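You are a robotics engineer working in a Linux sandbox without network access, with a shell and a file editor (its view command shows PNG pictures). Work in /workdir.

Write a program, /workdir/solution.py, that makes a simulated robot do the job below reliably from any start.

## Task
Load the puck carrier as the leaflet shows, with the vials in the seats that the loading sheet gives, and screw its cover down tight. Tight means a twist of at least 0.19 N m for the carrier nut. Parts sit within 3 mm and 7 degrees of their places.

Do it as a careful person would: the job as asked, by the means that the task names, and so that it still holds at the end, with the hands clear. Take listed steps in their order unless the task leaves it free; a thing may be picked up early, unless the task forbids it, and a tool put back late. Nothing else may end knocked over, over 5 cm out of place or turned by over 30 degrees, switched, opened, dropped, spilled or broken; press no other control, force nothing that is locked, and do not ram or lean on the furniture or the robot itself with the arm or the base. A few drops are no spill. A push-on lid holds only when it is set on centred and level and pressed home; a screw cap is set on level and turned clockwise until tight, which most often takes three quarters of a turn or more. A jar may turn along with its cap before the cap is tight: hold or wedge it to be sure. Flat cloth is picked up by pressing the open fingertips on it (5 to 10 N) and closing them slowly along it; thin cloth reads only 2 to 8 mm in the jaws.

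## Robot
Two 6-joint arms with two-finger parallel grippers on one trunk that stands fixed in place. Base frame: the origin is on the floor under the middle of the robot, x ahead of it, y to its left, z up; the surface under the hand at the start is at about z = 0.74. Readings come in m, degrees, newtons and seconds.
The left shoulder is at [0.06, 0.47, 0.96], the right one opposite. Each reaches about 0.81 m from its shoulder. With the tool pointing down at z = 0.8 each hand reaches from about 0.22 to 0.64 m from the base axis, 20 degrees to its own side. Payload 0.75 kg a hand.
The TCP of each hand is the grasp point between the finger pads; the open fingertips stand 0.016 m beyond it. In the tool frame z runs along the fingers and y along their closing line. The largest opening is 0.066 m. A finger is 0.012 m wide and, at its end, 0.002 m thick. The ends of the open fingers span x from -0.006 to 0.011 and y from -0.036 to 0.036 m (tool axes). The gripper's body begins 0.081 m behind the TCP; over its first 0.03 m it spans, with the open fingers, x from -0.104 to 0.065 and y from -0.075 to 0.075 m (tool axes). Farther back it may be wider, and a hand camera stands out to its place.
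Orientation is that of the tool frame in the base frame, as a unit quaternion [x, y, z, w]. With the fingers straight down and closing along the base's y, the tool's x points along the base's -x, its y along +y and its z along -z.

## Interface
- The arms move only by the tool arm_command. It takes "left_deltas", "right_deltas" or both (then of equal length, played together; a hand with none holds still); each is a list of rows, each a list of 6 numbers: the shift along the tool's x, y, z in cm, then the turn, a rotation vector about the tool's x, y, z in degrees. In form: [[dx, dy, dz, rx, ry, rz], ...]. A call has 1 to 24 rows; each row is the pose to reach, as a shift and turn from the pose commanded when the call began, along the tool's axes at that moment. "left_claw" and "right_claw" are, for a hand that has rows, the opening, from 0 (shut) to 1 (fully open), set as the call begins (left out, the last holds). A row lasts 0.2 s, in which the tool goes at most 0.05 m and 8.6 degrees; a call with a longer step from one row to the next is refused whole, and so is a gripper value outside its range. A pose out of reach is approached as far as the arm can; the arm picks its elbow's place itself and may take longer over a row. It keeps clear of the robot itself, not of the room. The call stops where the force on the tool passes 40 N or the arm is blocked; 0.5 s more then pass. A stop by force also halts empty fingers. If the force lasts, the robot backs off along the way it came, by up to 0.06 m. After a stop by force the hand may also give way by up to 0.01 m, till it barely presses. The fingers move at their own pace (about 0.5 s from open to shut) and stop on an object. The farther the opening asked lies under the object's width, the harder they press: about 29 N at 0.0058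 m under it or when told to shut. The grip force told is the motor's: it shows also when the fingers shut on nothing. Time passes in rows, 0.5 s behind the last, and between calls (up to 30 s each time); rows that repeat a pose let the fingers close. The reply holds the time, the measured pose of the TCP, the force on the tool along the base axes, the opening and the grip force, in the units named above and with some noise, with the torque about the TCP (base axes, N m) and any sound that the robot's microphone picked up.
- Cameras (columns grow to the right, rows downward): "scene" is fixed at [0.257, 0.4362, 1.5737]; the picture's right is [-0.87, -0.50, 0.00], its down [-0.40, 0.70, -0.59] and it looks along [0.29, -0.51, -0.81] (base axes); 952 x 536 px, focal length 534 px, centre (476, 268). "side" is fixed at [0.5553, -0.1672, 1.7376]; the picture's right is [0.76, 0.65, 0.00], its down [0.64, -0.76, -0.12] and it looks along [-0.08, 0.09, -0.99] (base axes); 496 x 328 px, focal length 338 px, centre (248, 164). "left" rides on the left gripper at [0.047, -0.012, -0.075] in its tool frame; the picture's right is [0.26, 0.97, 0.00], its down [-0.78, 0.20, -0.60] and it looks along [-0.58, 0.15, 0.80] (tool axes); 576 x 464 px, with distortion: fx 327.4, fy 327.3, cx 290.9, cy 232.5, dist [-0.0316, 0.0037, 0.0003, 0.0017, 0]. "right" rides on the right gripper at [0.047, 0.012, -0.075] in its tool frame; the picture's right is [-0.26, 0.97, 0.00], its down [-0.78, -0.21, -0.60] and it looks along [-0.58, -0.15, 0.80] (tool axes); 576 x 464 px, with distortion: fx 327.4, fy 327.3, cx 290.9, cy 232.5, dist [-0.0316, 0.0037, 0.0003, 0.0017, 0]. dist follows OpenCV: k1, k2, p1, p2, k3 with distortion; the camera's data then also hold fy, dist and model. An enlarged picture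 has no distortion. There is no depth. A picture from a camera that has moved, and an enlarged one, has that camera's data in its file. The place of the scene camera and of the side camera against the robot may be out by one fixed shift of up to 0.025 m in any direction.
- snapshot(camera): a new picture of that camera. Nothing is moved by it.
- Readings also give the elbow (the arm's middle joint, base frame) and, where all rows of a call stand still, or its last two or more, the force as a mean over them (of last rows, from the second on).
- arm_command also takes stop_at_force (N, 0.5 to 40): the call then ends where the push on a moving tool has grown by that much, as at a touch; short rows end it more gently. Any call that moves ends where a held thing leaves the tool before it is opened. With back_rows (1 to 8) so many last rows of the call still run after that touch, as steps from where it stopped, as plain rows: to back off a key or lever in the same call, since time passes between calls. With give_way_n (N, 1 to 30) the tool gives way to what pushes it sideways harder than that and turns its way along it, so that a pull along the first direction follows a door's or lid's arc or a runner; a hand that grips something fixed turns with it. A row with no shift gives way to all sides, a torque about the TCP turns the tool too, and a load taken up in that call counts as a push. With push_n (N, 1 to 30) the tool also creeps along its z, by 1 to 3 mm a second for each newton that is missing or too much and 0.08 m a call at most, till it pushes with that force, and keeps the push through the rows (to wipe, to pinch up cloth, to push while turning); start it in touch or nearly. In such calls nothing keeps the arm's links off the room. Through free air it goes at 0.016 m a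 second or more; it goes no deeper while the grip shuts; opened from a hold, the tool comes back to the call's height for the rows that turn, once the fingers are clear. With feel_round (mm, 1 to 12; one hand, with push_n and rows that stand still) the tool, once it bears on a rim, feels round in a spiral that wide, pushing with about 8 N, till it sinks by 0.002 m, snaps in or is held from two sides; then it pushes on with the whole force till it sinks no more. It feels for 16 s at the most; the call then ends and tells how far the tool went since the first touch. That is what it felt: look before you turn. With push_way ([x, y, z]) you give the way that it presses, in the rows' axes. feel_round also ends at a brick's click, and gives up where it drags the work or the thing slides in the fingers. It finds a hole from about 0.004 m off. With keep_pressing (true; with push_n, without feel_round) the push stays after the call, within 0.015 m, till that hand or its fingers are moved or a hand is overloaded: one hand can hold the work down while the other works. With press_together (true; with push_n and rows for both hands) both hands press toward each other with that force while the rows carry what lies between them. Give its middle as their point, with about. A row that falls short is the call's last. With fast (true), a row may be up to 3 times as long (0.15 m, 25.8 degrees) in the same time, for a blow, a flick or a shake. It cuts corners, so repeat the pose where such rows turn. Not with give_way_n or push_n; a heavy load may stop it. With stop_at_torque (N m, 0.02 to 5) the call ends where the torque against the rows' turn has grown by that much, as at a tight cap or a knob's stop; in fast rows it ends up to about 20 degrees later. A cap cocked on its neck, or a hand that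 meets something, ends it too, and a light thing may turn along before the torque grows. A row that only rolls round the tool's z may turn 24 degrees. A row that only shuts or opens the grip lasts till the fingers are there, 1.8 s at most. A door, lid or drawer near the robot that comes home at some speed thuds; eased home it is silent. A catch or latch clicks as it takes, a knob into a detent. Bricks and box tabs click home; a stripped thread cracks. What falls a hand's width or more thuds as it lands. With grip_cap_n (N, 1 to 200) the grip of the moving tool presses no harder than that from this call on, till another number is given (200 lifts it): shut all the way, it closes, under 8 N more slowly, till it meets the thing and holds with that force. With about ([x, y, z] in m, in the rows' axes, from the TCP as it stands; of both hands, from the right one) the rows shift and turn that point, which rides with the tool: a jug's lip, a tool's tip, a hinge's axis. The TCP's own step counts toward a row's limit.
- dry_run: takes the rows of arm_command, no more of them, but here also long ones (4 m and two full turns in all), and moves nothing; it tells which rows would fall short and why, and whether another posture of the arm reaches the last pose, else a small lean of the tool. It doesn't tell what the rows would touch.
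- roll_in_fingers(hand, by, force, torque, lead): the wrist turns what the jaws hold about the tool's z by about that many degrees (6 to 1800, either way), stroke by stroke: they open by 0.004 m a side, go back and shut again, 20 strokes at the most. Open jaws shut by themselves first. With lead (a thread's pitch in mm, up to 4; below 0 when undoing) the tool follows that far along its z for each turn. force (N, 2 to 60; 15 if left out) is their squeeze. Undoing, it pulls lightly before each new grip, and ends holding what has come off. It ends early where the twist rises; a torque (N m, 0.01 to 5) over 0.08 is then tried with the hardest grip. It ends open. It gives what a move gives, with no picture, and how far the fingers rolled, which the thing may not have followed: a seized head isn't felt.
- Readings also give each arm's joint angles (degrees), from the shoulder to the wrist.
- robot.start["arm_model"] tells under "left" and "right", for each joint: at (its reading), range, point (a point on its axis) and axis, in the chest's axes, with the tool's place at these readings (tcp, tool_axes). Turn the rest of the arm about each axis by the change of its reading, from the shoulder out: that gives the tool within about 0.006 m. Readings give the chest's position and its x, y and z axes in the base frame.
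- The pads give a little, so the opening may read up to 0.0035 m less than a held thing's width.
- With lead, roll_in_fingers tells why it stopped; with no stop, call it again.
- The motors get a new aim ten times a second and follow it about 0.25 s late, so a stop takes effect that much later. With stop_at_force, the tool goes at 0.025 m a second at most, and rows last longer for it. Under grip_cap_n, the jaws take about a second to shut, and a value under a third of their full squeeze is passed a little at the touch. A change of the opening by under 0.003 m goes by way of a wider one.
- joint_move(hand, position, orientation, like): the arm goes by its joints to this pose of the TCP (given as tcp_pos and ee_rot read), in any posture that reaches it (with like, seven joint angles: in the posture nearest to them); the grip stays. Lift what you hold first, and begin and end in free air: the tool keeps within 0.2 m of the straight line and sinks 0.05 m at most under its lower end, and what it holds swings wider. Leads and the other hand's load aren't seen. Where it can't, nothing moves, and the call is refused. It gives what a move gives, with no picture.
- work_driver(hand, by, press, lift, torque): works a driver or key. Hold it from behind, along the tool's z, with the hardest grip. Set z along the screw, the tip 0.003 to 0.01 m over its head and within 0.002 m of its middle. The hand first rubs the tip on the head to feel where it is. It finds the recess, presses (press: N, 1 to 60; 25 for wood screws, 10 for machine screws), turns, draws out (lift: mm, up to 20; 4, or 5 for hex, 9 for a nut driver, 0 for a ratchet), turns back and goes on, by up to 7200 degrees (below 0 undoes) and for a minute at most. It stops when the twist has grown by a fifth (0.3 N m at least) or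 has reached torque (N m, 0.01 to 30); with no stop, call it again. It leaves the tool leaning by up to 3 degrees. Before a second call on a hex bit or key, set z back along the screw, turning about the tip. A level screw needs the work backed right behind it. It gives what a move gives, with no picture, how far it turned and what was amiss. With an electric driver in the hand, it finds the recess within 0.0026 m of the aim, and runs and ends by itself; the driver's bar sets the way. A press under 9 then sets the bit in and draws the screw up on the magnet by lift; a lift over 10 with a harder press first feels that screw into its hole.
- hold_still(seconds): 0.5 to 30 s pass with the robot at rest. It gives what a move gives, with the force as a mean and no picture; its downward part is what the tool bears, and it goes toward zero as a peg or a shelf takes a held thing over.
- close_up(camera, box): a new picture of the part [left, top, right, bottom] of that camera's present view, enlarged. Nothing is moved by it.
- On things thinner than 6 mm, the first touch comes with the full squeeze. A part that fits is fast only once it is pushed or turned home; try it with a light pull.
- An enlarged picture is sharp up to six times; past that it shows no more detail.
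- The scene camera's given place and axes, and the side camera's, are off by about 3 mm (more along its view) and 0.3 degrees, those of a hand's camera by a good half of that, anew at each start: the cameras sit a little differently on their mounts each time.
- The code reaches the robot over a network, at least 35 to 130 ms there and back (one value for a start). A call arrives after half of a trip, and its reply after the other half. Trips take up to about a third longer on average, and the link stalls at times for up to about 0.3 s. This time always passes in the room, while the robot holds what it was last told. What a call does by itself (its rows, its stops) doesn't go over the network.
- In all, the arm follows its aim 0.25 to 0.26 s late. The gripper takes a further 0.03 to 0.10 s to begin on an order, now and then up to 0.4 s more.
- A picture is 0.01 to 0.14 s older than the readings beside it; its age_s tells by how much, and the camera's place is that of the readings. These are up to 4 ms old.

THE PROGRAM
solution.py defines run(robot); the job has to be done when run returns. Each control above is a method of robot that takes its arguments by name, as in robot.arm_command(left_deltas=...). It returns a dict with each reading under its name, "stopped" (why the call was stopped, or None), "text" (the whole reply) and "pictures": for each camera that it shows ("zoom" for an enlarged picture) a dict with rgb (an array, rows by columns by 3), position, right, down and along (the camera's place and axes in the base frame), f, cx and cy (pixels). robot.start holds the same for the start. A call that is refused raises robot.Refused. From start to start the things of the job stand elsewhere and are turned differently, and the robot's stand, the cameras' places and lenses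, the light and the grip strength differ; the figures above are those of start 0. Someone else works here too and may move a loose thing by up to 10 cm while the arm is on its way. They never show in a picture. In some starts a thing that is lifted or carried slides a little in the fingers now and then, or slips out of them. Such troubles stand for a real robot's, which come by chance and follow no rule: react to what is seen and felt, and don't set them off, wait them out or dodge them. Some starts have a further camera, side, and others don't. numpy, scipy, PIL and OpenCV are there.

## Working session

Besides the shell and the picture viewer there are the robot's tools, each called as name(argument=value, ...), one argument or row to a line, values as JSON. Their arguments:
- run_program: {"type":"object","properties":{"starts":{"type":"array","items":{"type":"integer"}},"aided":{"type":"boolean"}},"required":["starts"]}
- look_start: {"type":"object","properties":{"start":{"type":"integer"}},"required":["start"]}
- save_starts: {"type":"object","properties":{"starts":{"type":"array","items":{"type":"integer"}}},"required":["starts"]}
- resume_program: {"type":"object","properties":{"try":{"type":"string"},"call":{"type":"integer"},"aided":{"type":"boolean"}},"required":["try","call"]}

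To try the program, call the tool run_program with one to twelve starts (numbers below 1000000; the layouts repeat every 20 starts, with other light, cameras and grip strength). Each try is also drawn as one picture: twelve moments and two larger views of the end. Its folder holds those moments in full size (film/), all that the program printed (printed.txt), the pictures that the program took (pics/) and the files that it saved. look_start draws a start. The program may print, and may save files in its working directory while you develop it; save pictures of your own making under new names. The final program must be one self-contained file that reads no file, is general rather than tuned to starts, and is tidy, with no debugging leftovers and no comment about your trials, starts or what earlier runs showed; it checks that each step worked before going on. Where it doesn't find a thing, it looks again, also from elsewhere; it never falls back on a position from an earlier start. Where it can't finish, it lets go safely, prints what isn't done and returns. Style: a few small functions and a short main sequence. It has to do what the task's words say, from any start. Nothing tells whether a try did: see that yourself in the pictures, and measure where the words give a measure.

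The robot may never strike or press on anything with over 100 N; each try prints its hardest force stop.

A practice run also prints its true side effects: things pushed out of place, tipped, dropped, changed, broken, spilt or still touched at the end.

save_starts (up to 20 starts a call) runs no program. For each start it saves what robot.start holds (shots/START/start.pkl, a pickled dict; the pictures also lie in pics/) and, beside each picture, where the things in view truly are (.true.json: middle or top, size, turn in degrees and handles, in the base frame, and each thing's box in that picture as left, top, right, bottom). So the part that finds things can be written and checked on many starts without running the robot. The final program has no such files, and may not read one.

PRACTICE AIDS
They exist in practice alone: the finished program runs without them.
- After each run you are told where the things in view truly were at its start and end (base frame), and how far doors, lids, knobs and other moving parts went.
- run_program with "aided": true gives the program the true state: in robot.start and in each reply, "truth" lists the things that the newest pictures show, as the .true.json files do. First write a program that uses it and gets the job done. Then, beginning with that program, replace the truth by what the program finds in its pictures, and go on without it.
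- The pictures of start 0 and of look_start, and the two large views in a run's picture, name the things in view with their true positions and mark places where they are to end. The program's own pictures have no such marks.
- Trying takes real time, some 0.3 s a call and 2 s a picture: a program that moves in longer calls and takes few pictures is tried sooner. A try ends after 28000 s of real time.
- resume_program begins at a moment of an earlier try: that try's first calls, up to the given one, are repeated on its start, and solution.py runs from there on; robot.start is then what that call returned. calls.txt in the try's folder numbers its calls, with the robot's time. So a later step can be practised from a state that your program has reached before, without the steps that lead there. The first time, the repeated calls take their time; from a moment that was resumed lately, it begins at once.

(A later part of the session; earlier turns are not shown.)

View /workdir/w/b.png

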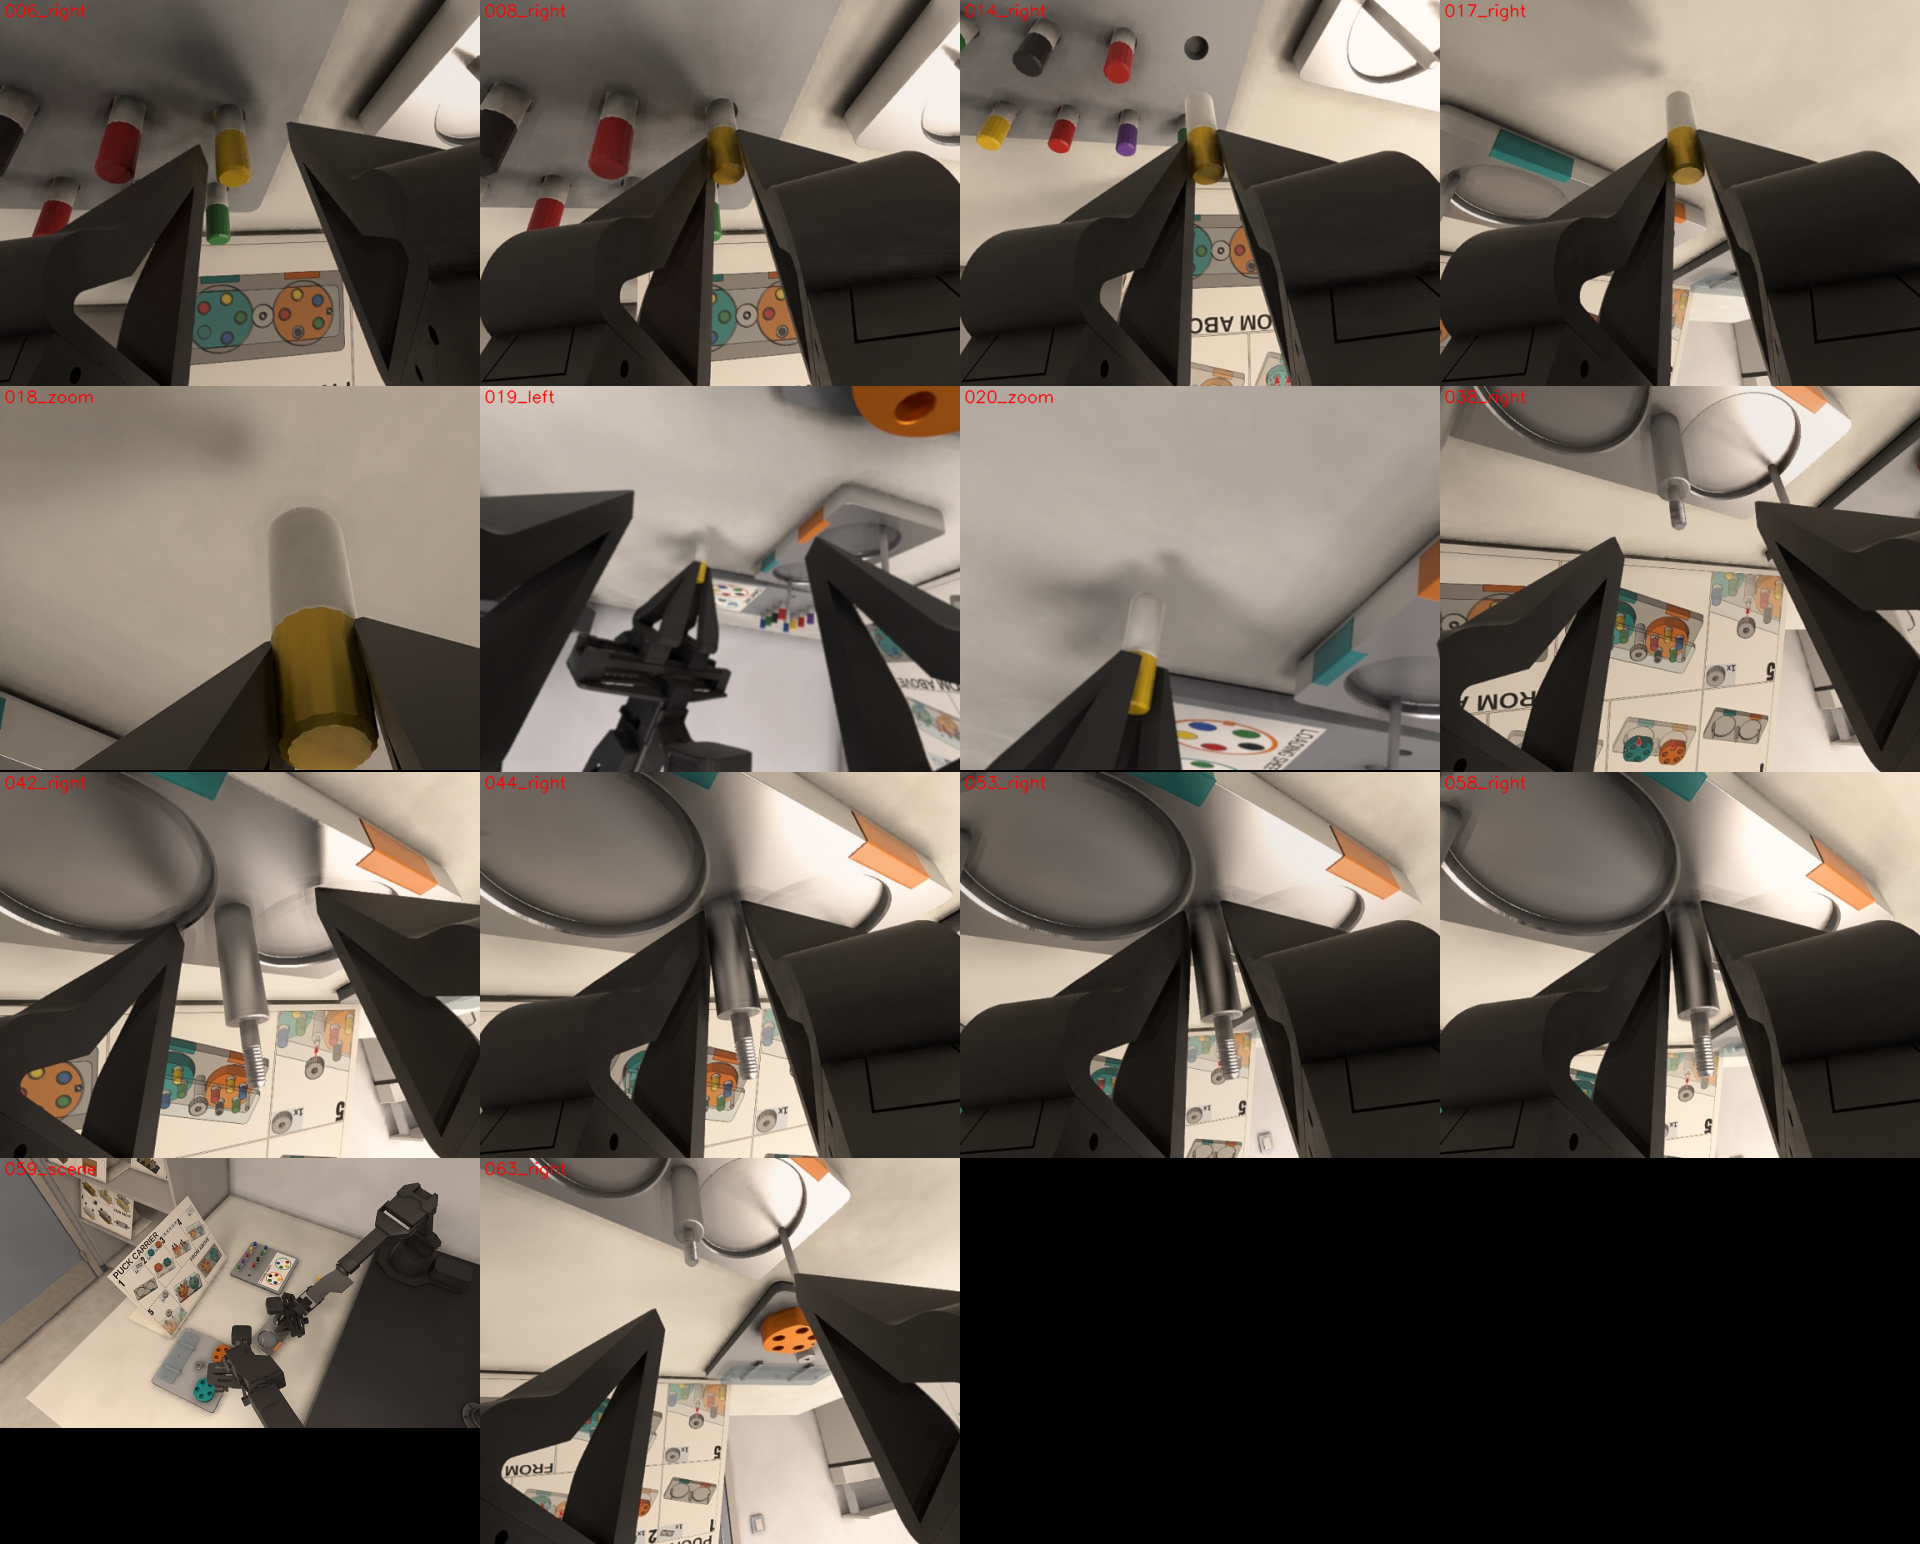

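```bash
cd /workdir && ls -la . w w/src runs && cat w/src/10_geometry.py && cat w/kin.py && cat w/base.py
```

```text
.:
total 36
drwxr-xr-x  7 agent agent 4096 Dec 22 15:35 .
drwxr-xr-x 22 root  root  4096 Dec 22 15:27 ..
drwxr-xr-x  2 agent agent 4096 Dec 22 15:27 pics
drwxr-xr-x 15 agent agent 4096 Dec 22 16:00 runs
drwxr-xr-x 22 agent agent 4096 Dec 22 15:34 shots
-rw-r--r--  1 agent agent 6317 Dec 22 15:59 solution.py
drwxr-xr-x  3 agent agent 4096 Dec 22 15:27 start0
drwxr-xr-x  3 agent agent 4096 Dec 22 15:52 w

runs:
total 60
drwxr-xr-x 15 agent agent 4096 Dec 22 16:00 .
drwxr-xr-x  7 agent agent 4096 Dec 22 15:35 ..
drwxr-xr-x  4 agent agent 4096 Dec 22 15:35 002_start0
drwxr-xr-x  4 agent agent 4096 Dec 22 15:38 003_start0
drwxr-xr-x  4 agent agent 4096 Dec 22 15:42 004_start1
drwxr-xr-x  4 agent agent 4096 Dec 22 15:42 004_start2
drwxr-xr-x  4 agent agent 4096 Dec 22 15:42 004_start3
drwxr-xr-x  4 agent agent 4096 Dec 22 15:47 005_start0
drwxr-xr-x  4 agent agent 4096 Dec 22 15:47 005_start1
drwxr-xr-x  4 agent agent 4096 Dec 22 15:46 005_start3
drwxr-xr-x  4 agent agent 4096 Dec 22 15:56 006_start1
drwxr-xr-x  4 agent agent 4096 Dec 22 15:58 006_start4
drwxr-xr-x  4 agent agent 4096 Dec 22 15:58 006_start5
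drwxr-xr-x  4 agent agent 4096 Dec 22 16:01 007_start0
drwxr-xr-x  4 agent agent 4096 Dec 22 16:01 007_start4

w:
total 340908
drwxr-xr-x 3 agent agent      4096 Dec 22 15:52 .
drwxr-xr-x 7 agent agent      4096 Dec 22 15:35 ..
-rw-r--r-- 1 agent agent   1005249 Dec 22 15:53 a.png
-rw-r--r-- 1 agent agent   2971703 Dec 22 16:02 b.png
-rw-r--r-- 1 agent agent      1829 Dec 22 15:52 ba.py
-rw-r--r-- 1 agent agent      1480 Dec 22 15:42 base.py
-rw-r--r-- 1 agent agent 338981249 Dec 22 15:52 cal.pkl
-rw-r--r-- 1 agent agent      1386 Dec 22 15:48 cal.py
-rw-r--r-- 1 agent agent      9413 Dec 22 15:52 cal.txt
-rw-r--r-- 1 agent agent      3283 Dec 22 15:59 exp.py
-rw-r--r-- 1 agent agent      1554 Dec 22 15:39 kin.py
-rw-r--r-- 1 agent agent   2681774 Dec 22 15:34 m0.png
-rw-r--r-- 1 agent agent    623708 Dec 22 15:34 m18.png
-rw-r--r-- 1 agent agent   2734227 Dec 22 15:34 m9.png
-rw-r--r-- 1 agent agent       635 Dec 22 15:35 mo.py
-rw-r--r-- 1 agent agent       617 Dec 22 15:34 mont.py
-rw-r--r-- 1 agent agent      1067 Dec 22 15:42 plot.py
-rw-r--r-- 1 agent agent      1376 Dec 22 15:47 rect.py
drwxr-xr-x 2 agent agent      4096 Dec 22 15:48 src
-rw-r--r-- 1 agent agent       717 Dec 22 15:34 tr.py
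-rw-r--r-- 1 agent agent      6809 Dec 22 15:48 v0.py

w/src:
total 12
drwxr-xr-x 2 agent agent 4096 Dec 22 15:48 .
drwxr-xr-x 3 agent agent 4096 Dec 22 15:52 ..
-rw-r--r-- 1 agent agent 1173 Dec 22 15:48 10_geometry.py
# ---------------------------------------------------------------- poses

UP = np.array([0.0, 0.0, 1.0])


def turn(axis, degrees):
    return Rotation.from_euler(axis, degrees, degrees=True).as_matrix()


def pose(place=(0, 0, 0), axes=np.eye(3)):
    result = np.eye(4)
    result[:3, :3], result[:3, 3] = axes, place
    return result


def flat(x, y, z, yaw=0.0):
    return pose((x, y, z), turn("z", yaw))


def raised(frame, height):
    return pose(UP * height) @ frame


def apply(frame, points):
    return np.asarray(points, float) @ frame[:3, :3].T + frame[:3, 3]


def unit(vectors):
    return vectors / (norm(vectors, axis=-1, keepdims=True) + 1e-12)


def wrap(degrees):
    return (degrees + 180) % 360 - 180


def yaw_of(frame):
    return np.degrees(np.arctan2(frame[1, 0], frame[0, 0]))


def tilt_of(frame):
    return np.degrees(np.arccos(np.clip(frame[2, 2], -1, 1)))


def nudge(step):
    """The pose for a shift and a rotation vector in degrees."""
    return pose(step[:3], cv2.Rodrigues(np.radians(np.asarray(step[3:], float)))[0])


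def step_of(frame):
    return np.r_[frame[:3, 3], Rotation.from_matrix(frame[:3, :3]).as_rotvec(degrees=True)]
import numpy as np
from scipy.spatial.transform import Rotation as Rot
from scipy.optimize import least_squares
def rx(a): c,s=np.cos(a),np.sin(a); return np.array([[1,0,0],[0,c,-s],[0,s,c]])
def ry(a): c,s=np.cos(a),np.sin(a); return np.array([[c,0,s],[0,1,0],[-s,0,c]])
def rz(a): c,s=np.cos(a),np.sin(a); return np.array([[c,-s,0],[s,c,0],[0,0,1]])
SG={'left':np.array([-1,1,1,-1,1,-1]),'right':np.ones(6)}
SH={'left':np.array([.06,.47,.96]),'right':np.array([.06,-.47,.96])}
def fk(q,h,P=(0.05955,0.3,0.3,0.2),el=False):
    R=rz(q[0])@ry(q[1]); e=SH[h]+R@[P[0],0,P[1]]
    R=R@ry(q[2]); w=e+R@[0,0,P[2]]
    R=R@rz(q[3])@ry(q[4])@rz(q[5])
    T=np.eye(4);T[:3,:3]=R;T[:3,3]=w+R[:,2]*P[3]
    return (T,e) if el else T
def ik(T,h,P=(0.05955,0.3,0.3,0.2)):
    w=T[:3,3]-T[:3,2]*P[3]-SH[h]
    q0=np.arctan2(w[1],w[0]); r=np.hypot(w[0],w[1]); d=np.linalg.norm(w)
    L=np.hypot(P[0],P[1]); off=np.arctan2(P[0],P[1])
    a=np.arctan2(r,w[2])
    u=a-np.arccos((L*L+d*d-P[2]**2)/(2*L*d)); f=a+np.arccos((P[2]**2+d*d-L*L)/(2*P[2]*d))
    q1=u-off;q2=f-q1
    M=(rz(q0)@ry(f)).T@T[:3,:3]
    return np.array([q0,q1,q2,np.arctan2(M[1,2],M[0,2]),np.arccos(M[2,2]),np.arctan2(M[2,1],-M[2,0])])
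def qread(r,h):
    q0=np.radians(np.delete(r[h+'_joint angles'],2)-[0,0,0.048,0,0,0])*SG[h]
    Rm=Rot.from_quat(r[h+'_ee_rot']).as_matrix()
    def res(q):
        T,e=fk(q,h,el=True)
        return np.r_[(q-q0)/np.radians(.03),(T[:3,3]-r[h+'_tcp_pos'])/1e-4,Rot.from_matrix(T[:3,:3]@Rm.T).as_rotvec()/np.radians(.04)]
    s=least_squares(res,q0)
    return s.x
import time, pickle, os
LOG=[]
def pose(r,h):
    T=np.eye(4);T[:3,:3]=Rot.from_quat(r[h+'_ee_rot']).as_matrix();T[:3,3]=r[h+'_tcp_pos'];return T
def row(A,B):
    D=np.linalg.inv(A)@B
    return [*(D[:3,3]*100),*np.degrees(Rot.from_matrix(D[:3,:3]).as_rotvec())]
def down(p,yaw=0,lean=0):
    T=np.eye(4);T[:3,:3]=rz(np.radians(yaw))@ry(np.pi-np.radians(lean));T[:3,3]=p;return T
class R:
    def __init__(s,robot):
        s.robot=robot;s.r=robot.start;s.C={h:pose(s.r,h) for h in SH}
    def send(s,paths,tag='',**k):
        a={h+'_deltas':[row(s.C[h],T) for T in p] for h,p in paths.items()}
        s.r=s.robot.arm_command(**a,**k)
        for h,p in paths.items(): s.C[h]=p[-1].copy()
        LOG.append((tag,{h:c.copy() for h,c in s.C.items()},{k:v for k,v in s.r.items() if k!='pictures'}))
        if s.r['stopped']: print('STOP',tag,s.r['stopped'])
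        return s.r
    def go(s,tg,tag='',v=3,**k):
        D={h:np.array(row(s.C[h],T)) for h,T in tg.items()}
        n=int(max(max(1,np.ceil(np.linalg.norm(d[:3])/v),np.ceil(np.linalg.norm(d[3:])/7)) for d in D.values()))
        def at(h,f):
            X=np.eye(4);X[:3,3]=D[h][:3]*f/100;X[:3,:3]=Rot.from_rotvec(np.radians(D[h][3:])*f).as_matrix();return s.C[h]@X
        P={h:[at(h,(i+1)/n) for i in range(n)] for h in tg}
        for i in range(0,n,24): s.send({h:p[i:i+24] for h,p in P.items()},tag,**k)
        return s.r
def run(robot):
    try: main(robot)
    finally: pickle.dump(LOG,open('log.pkl','wb'))
```

```bash
cd /workdir && cat w/v0.py && cat w/exp.py && cat w/tr.py w/mo.py
```

```text
import cv2, numpy as np
from numpy.linalg import inv, norm
from scipy.spatial.transform import Rotation
exec(open('/workdir/w/src/10_geometry.py').read())
class Picture:
    def __init__(s,d):
        s.rgb=d['rgb'];s.pose=pose(np.array(d['position'])*1000,Rotation.from_matrix(np.c_[d['right'],d['down'],d['along']]).as_matrix())
        s.f=np.array([d['f'],d.get('fy',d['f'])]);s.c=np.array([d['cx'],d['cy']])-.5;s.dist=np.array(d.get('dist',np.zeros(5)),float)
        L=np.log(cv2.GaussianBlur(s.rgb.astype('f4'),(0,0),0.9)+20)
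        s.tone=L@np.array([[1/3,1,.5],[1/3,-1,.5],[1/3,0,-1]],'f4')
    def pixels(s,P):
        u=P[...,:2]/np.maximum(P[...,2:],1);x,y=u[...,0],u[...,1];r=np.minimum(x*x+y*y,3);k1,k2,p1,p2,_=s.dist
        g=1+k1*r+k2*r*r
        return np.stack([x*g+2*p1*x*y+p2*(r+2*x*x),y*g+p1*(r+2*y*y)+2*p2*x*y],-1)*s.f+s.c
    def sample(s,px):
        p=px.astype('f4').reshape(len(px),-1,2)
        return cv2.remap(s.tone,p,None,cv2.INTER_LINEAR,borderMode=cv2.BORDER_REPLICATE).reshape(*px.shape[:-1],3)
# edges: rows [P(3), tangent(3), facing(3)]
def line(a,b,n,face=UP):
    a,b=np.array(a,float),np.array(b,float);t=(np.arange(n)[:,None]+.5)/n
    return np.c_[a+(b-a)*t,np.tile(unit(b-a),(n,1)),np.tile(face,(n,1))]
def arc(x,y,z,r,n,a0=0,a1=360,side=0):
    a=np.radians(a0+(a1-a0)*(np.arange(n)+.5)/n);o=np.c_[np.cos(a),np.sin(a),0*a]
    return np.c_[o*r+(x,y,z),np.cross(UP,o),o*side if side else np.tile(UP,(n,1))]
def sil(eye,x,y,r,z0,z1,n):
    d=eye[:2]-(x,y);b=np.arctan2(d[1],d[0]);h=np.arccos(min(r/norm(d),1))
    return np.vstack([line((x+r*np.cos(a),y+r*np.sin(a),z0),(x+r*np.cos(a),y+r*np.sin(a),z1),n) for a in(b+h,b-h)])
def hidden(P,eye,rods):
    H=np.zeros(len(P),bool);D=eye-P
    for x,y,r,z0,z1 in rods:
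        t0=np.maximum((z0-P[:,2])/D[:,2],0);t1=(z1-P[:,2])/D[:,2]
        t=np.clip((((x,y)-P[:,:2])*D[:,:2]).sum(1)/(D[:,:2]**2).sum(1),t0,t1)
        H|=(t1>t0+1e-3)&(norm(P[:,:2]+t[:,None]*D[:,:2]-(x,y),axis=1)<r-.1)
    return H
def carrier(p,eye):
    L,W,H,c=92,44,p['H'],6
    E=[]
    for s in(1,-1):
        E+=[line((-L+c,s*p['W'],H),(L-c,s*p['W'],H),50),line((s*L,-W+c,H),(s*L,W-c,H),24),arc(s*p['wx'],0,H,p['wr'],60)]
        a,b=s*45-p['tw'],s*45+p['tw']
        E+=[line((a,-p['ty'],p['tz']),(b,-p['ty'],p['tz']),14)]+[line((x,-p['ty'],p['tz']),(x,-W,p['tz']),3) for x in(a,b)]+[line((x,-W,4),(x,-W,H),4,(0,-1,0)) for x in(a,b)]+[line((a,-W,p['tb']),(b,-W,p['tb']),14,(0,-1,0))]
        E+=[sil(eye,s*p['px'],0,p['pr'],H+2,p['ph']-3,16),arc(s*p['px'],0,p['ph'],p['pt'],10)]
    E+=[sil(eye,0,0,p['cr'],H+3,p['ch']-1,12),arc(0,0,p['ch'],p['cr'],20),sil(eye,0,0,p['sr'],p['ch']+1,75,8)]
    return np.vstack(E),[(0,0,p['cr'],H,p['ch']),(0,0,p['sr'],H,78)]+[(s*p['px'],0,p['pr'],H,p['ph']) for s in(1,-1)]
PC=dict(H=16,W=44,wx=45,wr=35,tw=20,ty=37,tz=16,tb=2,px=75,pr=2.4,ph=72,pt=1.5,cr=7.5,ch=60,sr=3)
def puck(p,eye):
    R,F,N=p['R'],p['F'],p['nw'];a=np.degrees(np.arcsin(F/R));n=np.degrees(np.arcsin(N/R));x=np.sqrt(R*R-F*F)
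    E=[arc(21*np.cos(t),21*np.sin(t),p['hz'],p['hr'],20) for t in np.radians(36+72*np.arange(5))]
    for z,sd in((22,0),(p['z0'],1)):
        E+=[arc(0,0,z,R,14,n,a,sd),arc(0,0,z,R,14,-a,-n,sd),arc(0,0,z,R,32,180-a,180+a,sd)]+[line((-x,s*F,z),(x,s*F,z),14,(0,s,0) if sd else UP) for s in(1,-1)]
    E+=[line((p['nx'],s*N,22),(R,s*N,22),3) for s in(1,-1)]+[line((p['nx'],-N,22),(p['nx'],N,22),3)]
    return np.vstack(E),[]
PP=dict(R=33.5,F=29,nw=3.5,nx=26.5,hr=6.5,hz=22,z0=0)
def board(p,eye):
    E=[];rods=[]
    for s in(1,-1):
        E+=[arc(s*(p['rx']+p['dr']*np.cos(t)),p['ry']+p['dr']*np.sin(t),12.2,p['r'],16) for t in np.radians(36+72*np.arange(5))]
        E+=[arc(s*p['rx'],p['ry'],12.2,p['Ro'],40),line((s*p['sx'],p['y0'],12.2),(s*p['sx'],p['y1'],12.2),20)]
    E+=[line((-p['sx'],y,12.2),(p['sx'],y,12.2),40) for y in(p['y0'],p['y1'])]
    for y in(35,85):
        for x in range(-76,77,38):
            E+=[sil(eye,x,y,p['vr'],p['vb']+1,41,6),arc(x,y,p['vt'],p['vr'],16,side=-1),arc(x,y,p['vb'],p['vr'],16,side=1)];rods.append((x,y,p['vr'],12,p['vt']))
    return np.vstack(E),rods
PB=dict(rx=42,ry=-57,dr=20,r=7.5,Ro=33,sx=92,y0=-96,y1=-8,vr=6,vt=42.5,vb=26)
def visible(pic,T,model,p):
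    eye=inv(T)[:3,3];E,rods=model(p,eye);P=E[:,:3]
    px=pic.pixels(apply(T,P));t=unit(pic.pixels(apply(T,P+.1*E[:,3:6]))-px);h,w=pic.rgb.shape[:2]
    ok=((unit(eye-P)*E[:,6:9]).sum(1)>.05)&~hidden(P,eye,rods)&(px>4).all(1)&(px<(w-5,h-5)).all(1)
    if hasattr(pic,'mask'):
        q=np.clip(px,0,(w-1,h-1)).astype(int);ok&=pic.mask[q[:,1],q[:,0]]==0
    i=np.flatnonzero(ok)
    return i,P[i],px[i],np.c_[t[i,1],-t[i,0]]
def profiles(pic,px,n,reach):
    d=np.arange(-reach-1,reach+1.01,.5);t=np.c_[-n[:,1],n[:,0]]
    S=sum(pic.sample(px[:,None]+d[:,None]*n[:,None]+k*t[:,None]) for k in(-1.5,0,1.5))/3
    return d[2:-2],norm(S[:,4:]-S[:,:-4],axis=2)
def match(pic,px,n,sig):
    d,G=profiles(pic,px,n,np.ceil(2.5*sig))
    pk=(G[:,1:-1]>=G[:,2:])&(G[:,1:-1]>G[:,:-2]);sc=pk*(G/(G+.08))[:,1:-1]*np.exp(-.5*(d[1:-1]/sig)**2)
    k=sc.argmax(1)+1;r=np.arange(len(k));a,b,c=G[r,k-1],G[r,k],G[r,k+1]
    return d[k]+.25*(a-c)/np.minimum(a-2*b+c,-1e-6)*(sc.max(1)>0),sc.max(1)
def fit(pic,T,model,p,sigs=(8,8,6,6,4,4,3,3,2,2,1.5,1.2,1.2)):
    for sig in sigs:
        i,P,px,n=visible(pic,T,model,p)
        if len(i)<30: return T,0,None
        e,w=match(pic,px,n,sig)
        J=np.stack([((pic.pixels(apply(T@nudge(s*.01),P))-px)*n).sum(1)*100 for s in np.eye(6)],1)
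        T=T@nudge(np.linalg.solve(J.T@(J*w[:,None])+np.eye(6)*sig**2*.1,J.T@(w*e)))
    return T,w.mean(),(i,px+n*e[:,None],n,w)
def coarse(pic,T,model,p):
    best=[]
    g=np.dstack([cv2.Sobel(cv2.GaussianBlur(pic.tone,(0,0),1.5),-1,*k) for k in((1,0),(0,1))])/4
    for roll in np.arange(-8,9,2.):
      for sc in(-8,0,8):
        T1=pose(unit(T[:3,3])*sc,turn('z',roll))@T;i,P,px,n=visible(pic,T1,model,p)
        if len(i)<30: continue
        o=np.mgrid[-75:76:3,-75:76:3].reshape(2,-1).T
        S=np.dstack([cv2.remap(g[:,:,k:k+3],(px[:,None]+o).astype('f4'),None,cv2.INTER_NEAREST) for k in(0,3)])
        G=norm(S[...,:3]*n[:,None,:1]+S[...,3:]*n[:,None,1:],axis=2);Q=norm(S[...,:3]*n[:,None,1:]-S[...,3:]*n[:,None,:1],axis=2)
        v=((G-Q)/(G+Q+.05)).mean(0);k=v.argmax()
        m=px.mean(0);a=unit(np.r_[(m-pic.c)/pic.f,1]);b=unit(np.r_[(m+o[k]-pic.c)/pic.f,1])
        best.append((v[k],nudge(np.r_[0,0,0,np.degrees(np.cross(a,b))])@T1))
    best.sort(key=lambda b:-b[0])
    return max([fit(pic,b[1],model,p) for b in best[:4]],key=lambda r:r[1],default=(T,0,None))
def draw(pic,T,model,p,s=1):
    im=cv2.resize(pic.rgb[:,:,::-1],None,fx=s,fy=s,interpolation=cv2.INTER_CUBIC)
    for q in visible(pic,T,model,p)[2]: cv2.circle(im,tuple(int(v) for v in ((q+.5)*s-.5)*16),14,(0,255,0),-1,cv2.LINE_AA,4)
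    return im
def shot(b,h,zoom=None):
    r=b.robot.snapshot(camera=h) if zoom is None else b.robot.close_up(camera=h,box=zoom)
    LOG.append(('pic',h,list(r['pictures'].values())[0],{k:v for k,v in b.r.items() if k!='pictures'}))
def main(robot):
    np.set_printoptions(precision=2,suppress=True,linewidth=220)
    b=R(robot); st=int(os.getcwd().split('start')[-1])
    A=np.radians([.3,.78,.35,.15,.2,.2]);cen=np.radians([0,-.5,.1,0,-.2,0])
    def fine(h,T,n=2,**k):
        for i in range(n):
            qt=ik(T,h);e=qt-qread(b.r,h)
            b.send({h:[fk(qt+cen+A*a*np.clip(e/np.radians(.05),-1,1),h) for a in (1,1,0)]},**k)
    def say(t,h): print(t,(pose(b.r,h)[:3,3]-b.C[h][:3,3])*1e3,b.r[h+'_tcp_pos'],b.r[h+'_wrist_force'],b.r[h+'_gripper_width'],b.r[h+'_gripper_force'],b.r['clock'],b.r['stopped'])
    if st==4:
        b.go({'right':down([0.36,-0.02,0.80],55,20),'left':down([0.36,0.19,0.81],-90,15)})
        for name,seq in [('0',[0]),('.01',[.01]),('.1',[.1]),('.3',[.3]),('1',[1]),('2,0',[2,0]),('2,.01',[2,2.01]),('ramp',np.arange(1,11)*.1)]:
            Q=[]
            for i in range(9):
                P={}
                for h in SH:
                    P[h]=[]
                    for a in seq:
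                        T=b.C[h].copy();T[2,3]+=a*1e-3*(-1)**i;P[h].append(T)
                b.send(P);Q.append([qread(b.r,h) for h in SH])
            print(name,np.degrees(np.diff(Q,axis=0)).std(0).mean(0)/1.41)
        return
    h='right'
    b.go({h:down([0.575,-0.192,0.83],25,20),'left':down([0.42,0.12,0.84],-90,35)},right_claw=.5)
    b.go({h:down([0.577,-0.193,0.79],28,20)});fine(h,down([0.577,-0.193,0.783],28,20));shot(b,h)
    b.send({h:[b.C[h]]},right_claw=0);say('shut',h);shot(b,h)
    for z in(.787,.791,.796): fine(h,down([0.577,-0.193,z],28,20),1)
    b.go({h:down([0.575,-0.192,0.86],28,20)});shot(b,h)
    b.go({h:down([0.42,-0.10,0.86],55,20)});b.go({h:down([0.42,-0.04,0.80],55,20)});shot(b,h);shot(b,h,[160,60,360,220]);shot(b,'left');shot(b,'left',[190,100,390,260])
    b.go({h:down([0.42,-0.04,0.76],55,20)},v=.3,stop_at_force=5);say('touch',h);print(b.r['text'])
    b.C[h]=pose(b.r,h);b.send({h:[b.C[h]]*3});say('after',h)
    b.go({h:down([0.42,-0.04,0.86],55,20)});fine(h,down([0.42,-0.04,0.86],55,20));say('up',h)
    T=down([0.33,-0.3,0.86],30,20)
    b.r=robot.joint_move(hand=h,position=T[:3,3].tolist(),orientation=Rot.from_matrix(T[:3,:3]).as_quat().tolist());b.C[h]=T;say('jm',h)
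    fine(h,T);say('fine',h)
    b.go({h:down([0.33,-0.3,0.785],30,20),'left':down([0.36,0.25,0.9],-60,0)});b.send({h:[b.C[h]]},right_claw=.8)
    b.go({h:down([0.33,-0.3,0.88],30,20)})
    b.go({h:down([0.48,-0.09,0.88],42,30)});b.go({h:down([0.543,-0.037,0.85],42,30)});shot(b,h)
    b.go({h:down([0.543,-0.037,0.795],42,30)});fine(h,down([0.543,-0.037,0.787],42,30));shot(b,h)
    b.send({h:[b.C[h]]},right_claw=0);say('shut',h);shot(b,h)
    for f in np.arange(1,7)/6:
        b.go({h:down([0.543-.18*f,-0.037+.04*f,0.787],42,30)},v=.8);say('drag',h)
    shot(b,h);fine(h,b.C[h].copy());say('rest',h)
    b.go({h:down([0.363,0.003,0.82],42,30)},v=.5);say('lift',h);shot(b,h);shot(b,'scene')
    b.go({h:down([0.363,0.003,0.787],42,30)},v=.5);say('down',h)
    b.send({h:[b.C[h]]},right_claw=.8);b.go({h:down([0.363,0.003,0.88],42,30)});shot(b,h)
import json,glob
def things(i):
    d={}
    for f in glob.glob(f'/workdir/shots/{i}/pics/*.true.json'):
        for t in json.load(open(f))['things']:
            d[(t['name'],tuple(t['centre']))]=t
    return list(d.values())
if __name__=='__main__':
  for i in range(20):
    T=things(i)
    print('==',i)
    for t in sorted(T,key=lambda t:t['name']):
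        if 'sample' not in t['name']: print('  ',t['name'],t['centre'],t['size'],t['yaw'],t['foot_top_z'], {k:v for k,v in t.items() if k not in('name','centre','size','yaw','foot_top_z','box','tilt')})
    print('  ',[(t['name'].split()[0],*t['centre'][:2]) for t in T if 'sample' in t['name']][:12], set(tuple(t['size']) for t in T if 'sample' in t['name']))
import sys,cv2,numpy as np
# mo.py out cols width files...
out,cols,w=sys.argv[1],int(sys.argv[2]),int(sys.argv[3])
ims=[]
for f in sys.argv[4:]:
    im=cv2.imread(f)
    im=cv2.resize(im,(w,int(im.shape[0]*w/im.shape[1])),interpolation=cv2.INTER_AREA if w<im.shape[1] else cv2.INTER_CUBIC)
    cv2.putText(im,f.split('/')[-1][:-4],(4,16),0,0.55,(0,0,255),1,cv2.LINE_AA)
    ims.append(im)
h=max(i.shape[0] for i in ims)
ims=[np.vstack([i,np.zeros((h-i.shape[0],w,3),np.uint8)]) for i in ims]
while len(ims)%cols: ims.append(np.zeros_like(ims[0]))
cv2.imwrite(out,np.vstack([np.hstack(ims[i:i+cols]) for i in range(0,len(ims),cols)]))
```

View /workdir/start0/pics/000_scene.png

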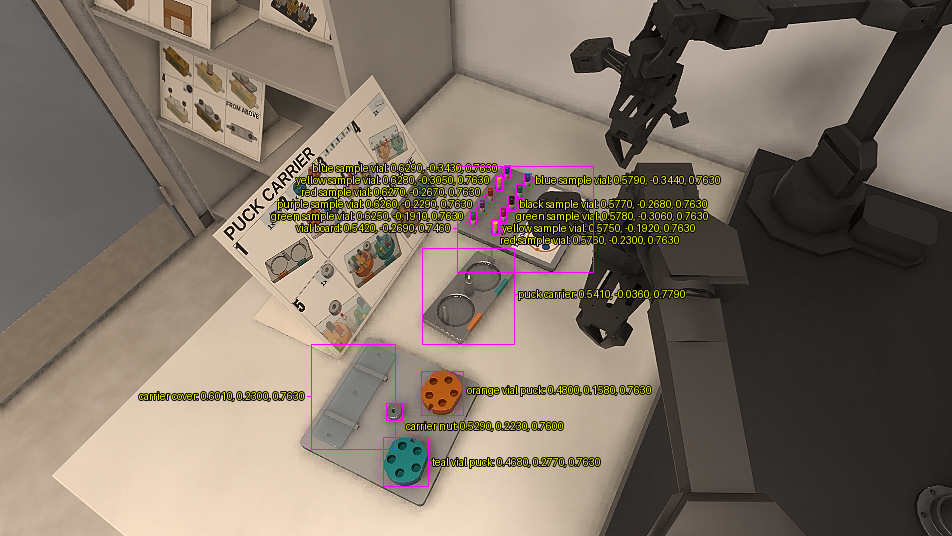

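```bash
cd /workdir && ls runs/007_start0/pics runs/006_start1/pics runs/005_start0/pics | grep -v json && python3 w/mo.py w/a.png 3 576 $(ls runs/007_start0/pics/*.png | grep -v 000_ | head -9)
```

```text
runs/005_start0/pics:
000_left.png
000_right.png
000_scene.png
000_side.png
131_left.png
132_zoom.png
133_right.png
134_zoom.png
138_left.png
139_zoom.png
140_right.png
141_zoom.png
144_left.png
145_zoom.png
146_right.png
147_zoom.png
151_left.png
152_zoom.png
153_right.png
154_zoom.png
157_left.png
158_zoom.png
159_right.png
160_zoom.png
163_left.png
165_zoom.png
166_right.png
167_zoom.png
170_left.png
171_zoom.png
172_right.png
173_zoom.png
176_left.png
177_zoom.png
178_right.png
179_zoom.png

runs/006_start1/pics:
000_left.png
000_right.png
000_scene.png
000_side.png
003_left.png
004_right.png
006_zoom.png
009_left.png
010_right.png
011_zoom.png
015_left.png
016_right.png
017_zoom.png
021_left.png
022_right.png
023_zoom.png
026_left.png
027_right.png
028_zoom.png
032_left.png
033_right.png
034_zoom.png

runs/007_start0/pics:
000_left.png
000_right.png
000_scene.png
000_side.png
006_right.png
008_right.png
014_right.png
017_right.png
018_zoom.png
019_left.png
020_zoom.png
038_right.png
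042_right.png
044_right.png
053_right.png
058_right.png
059_scene.png
063_right.png
```

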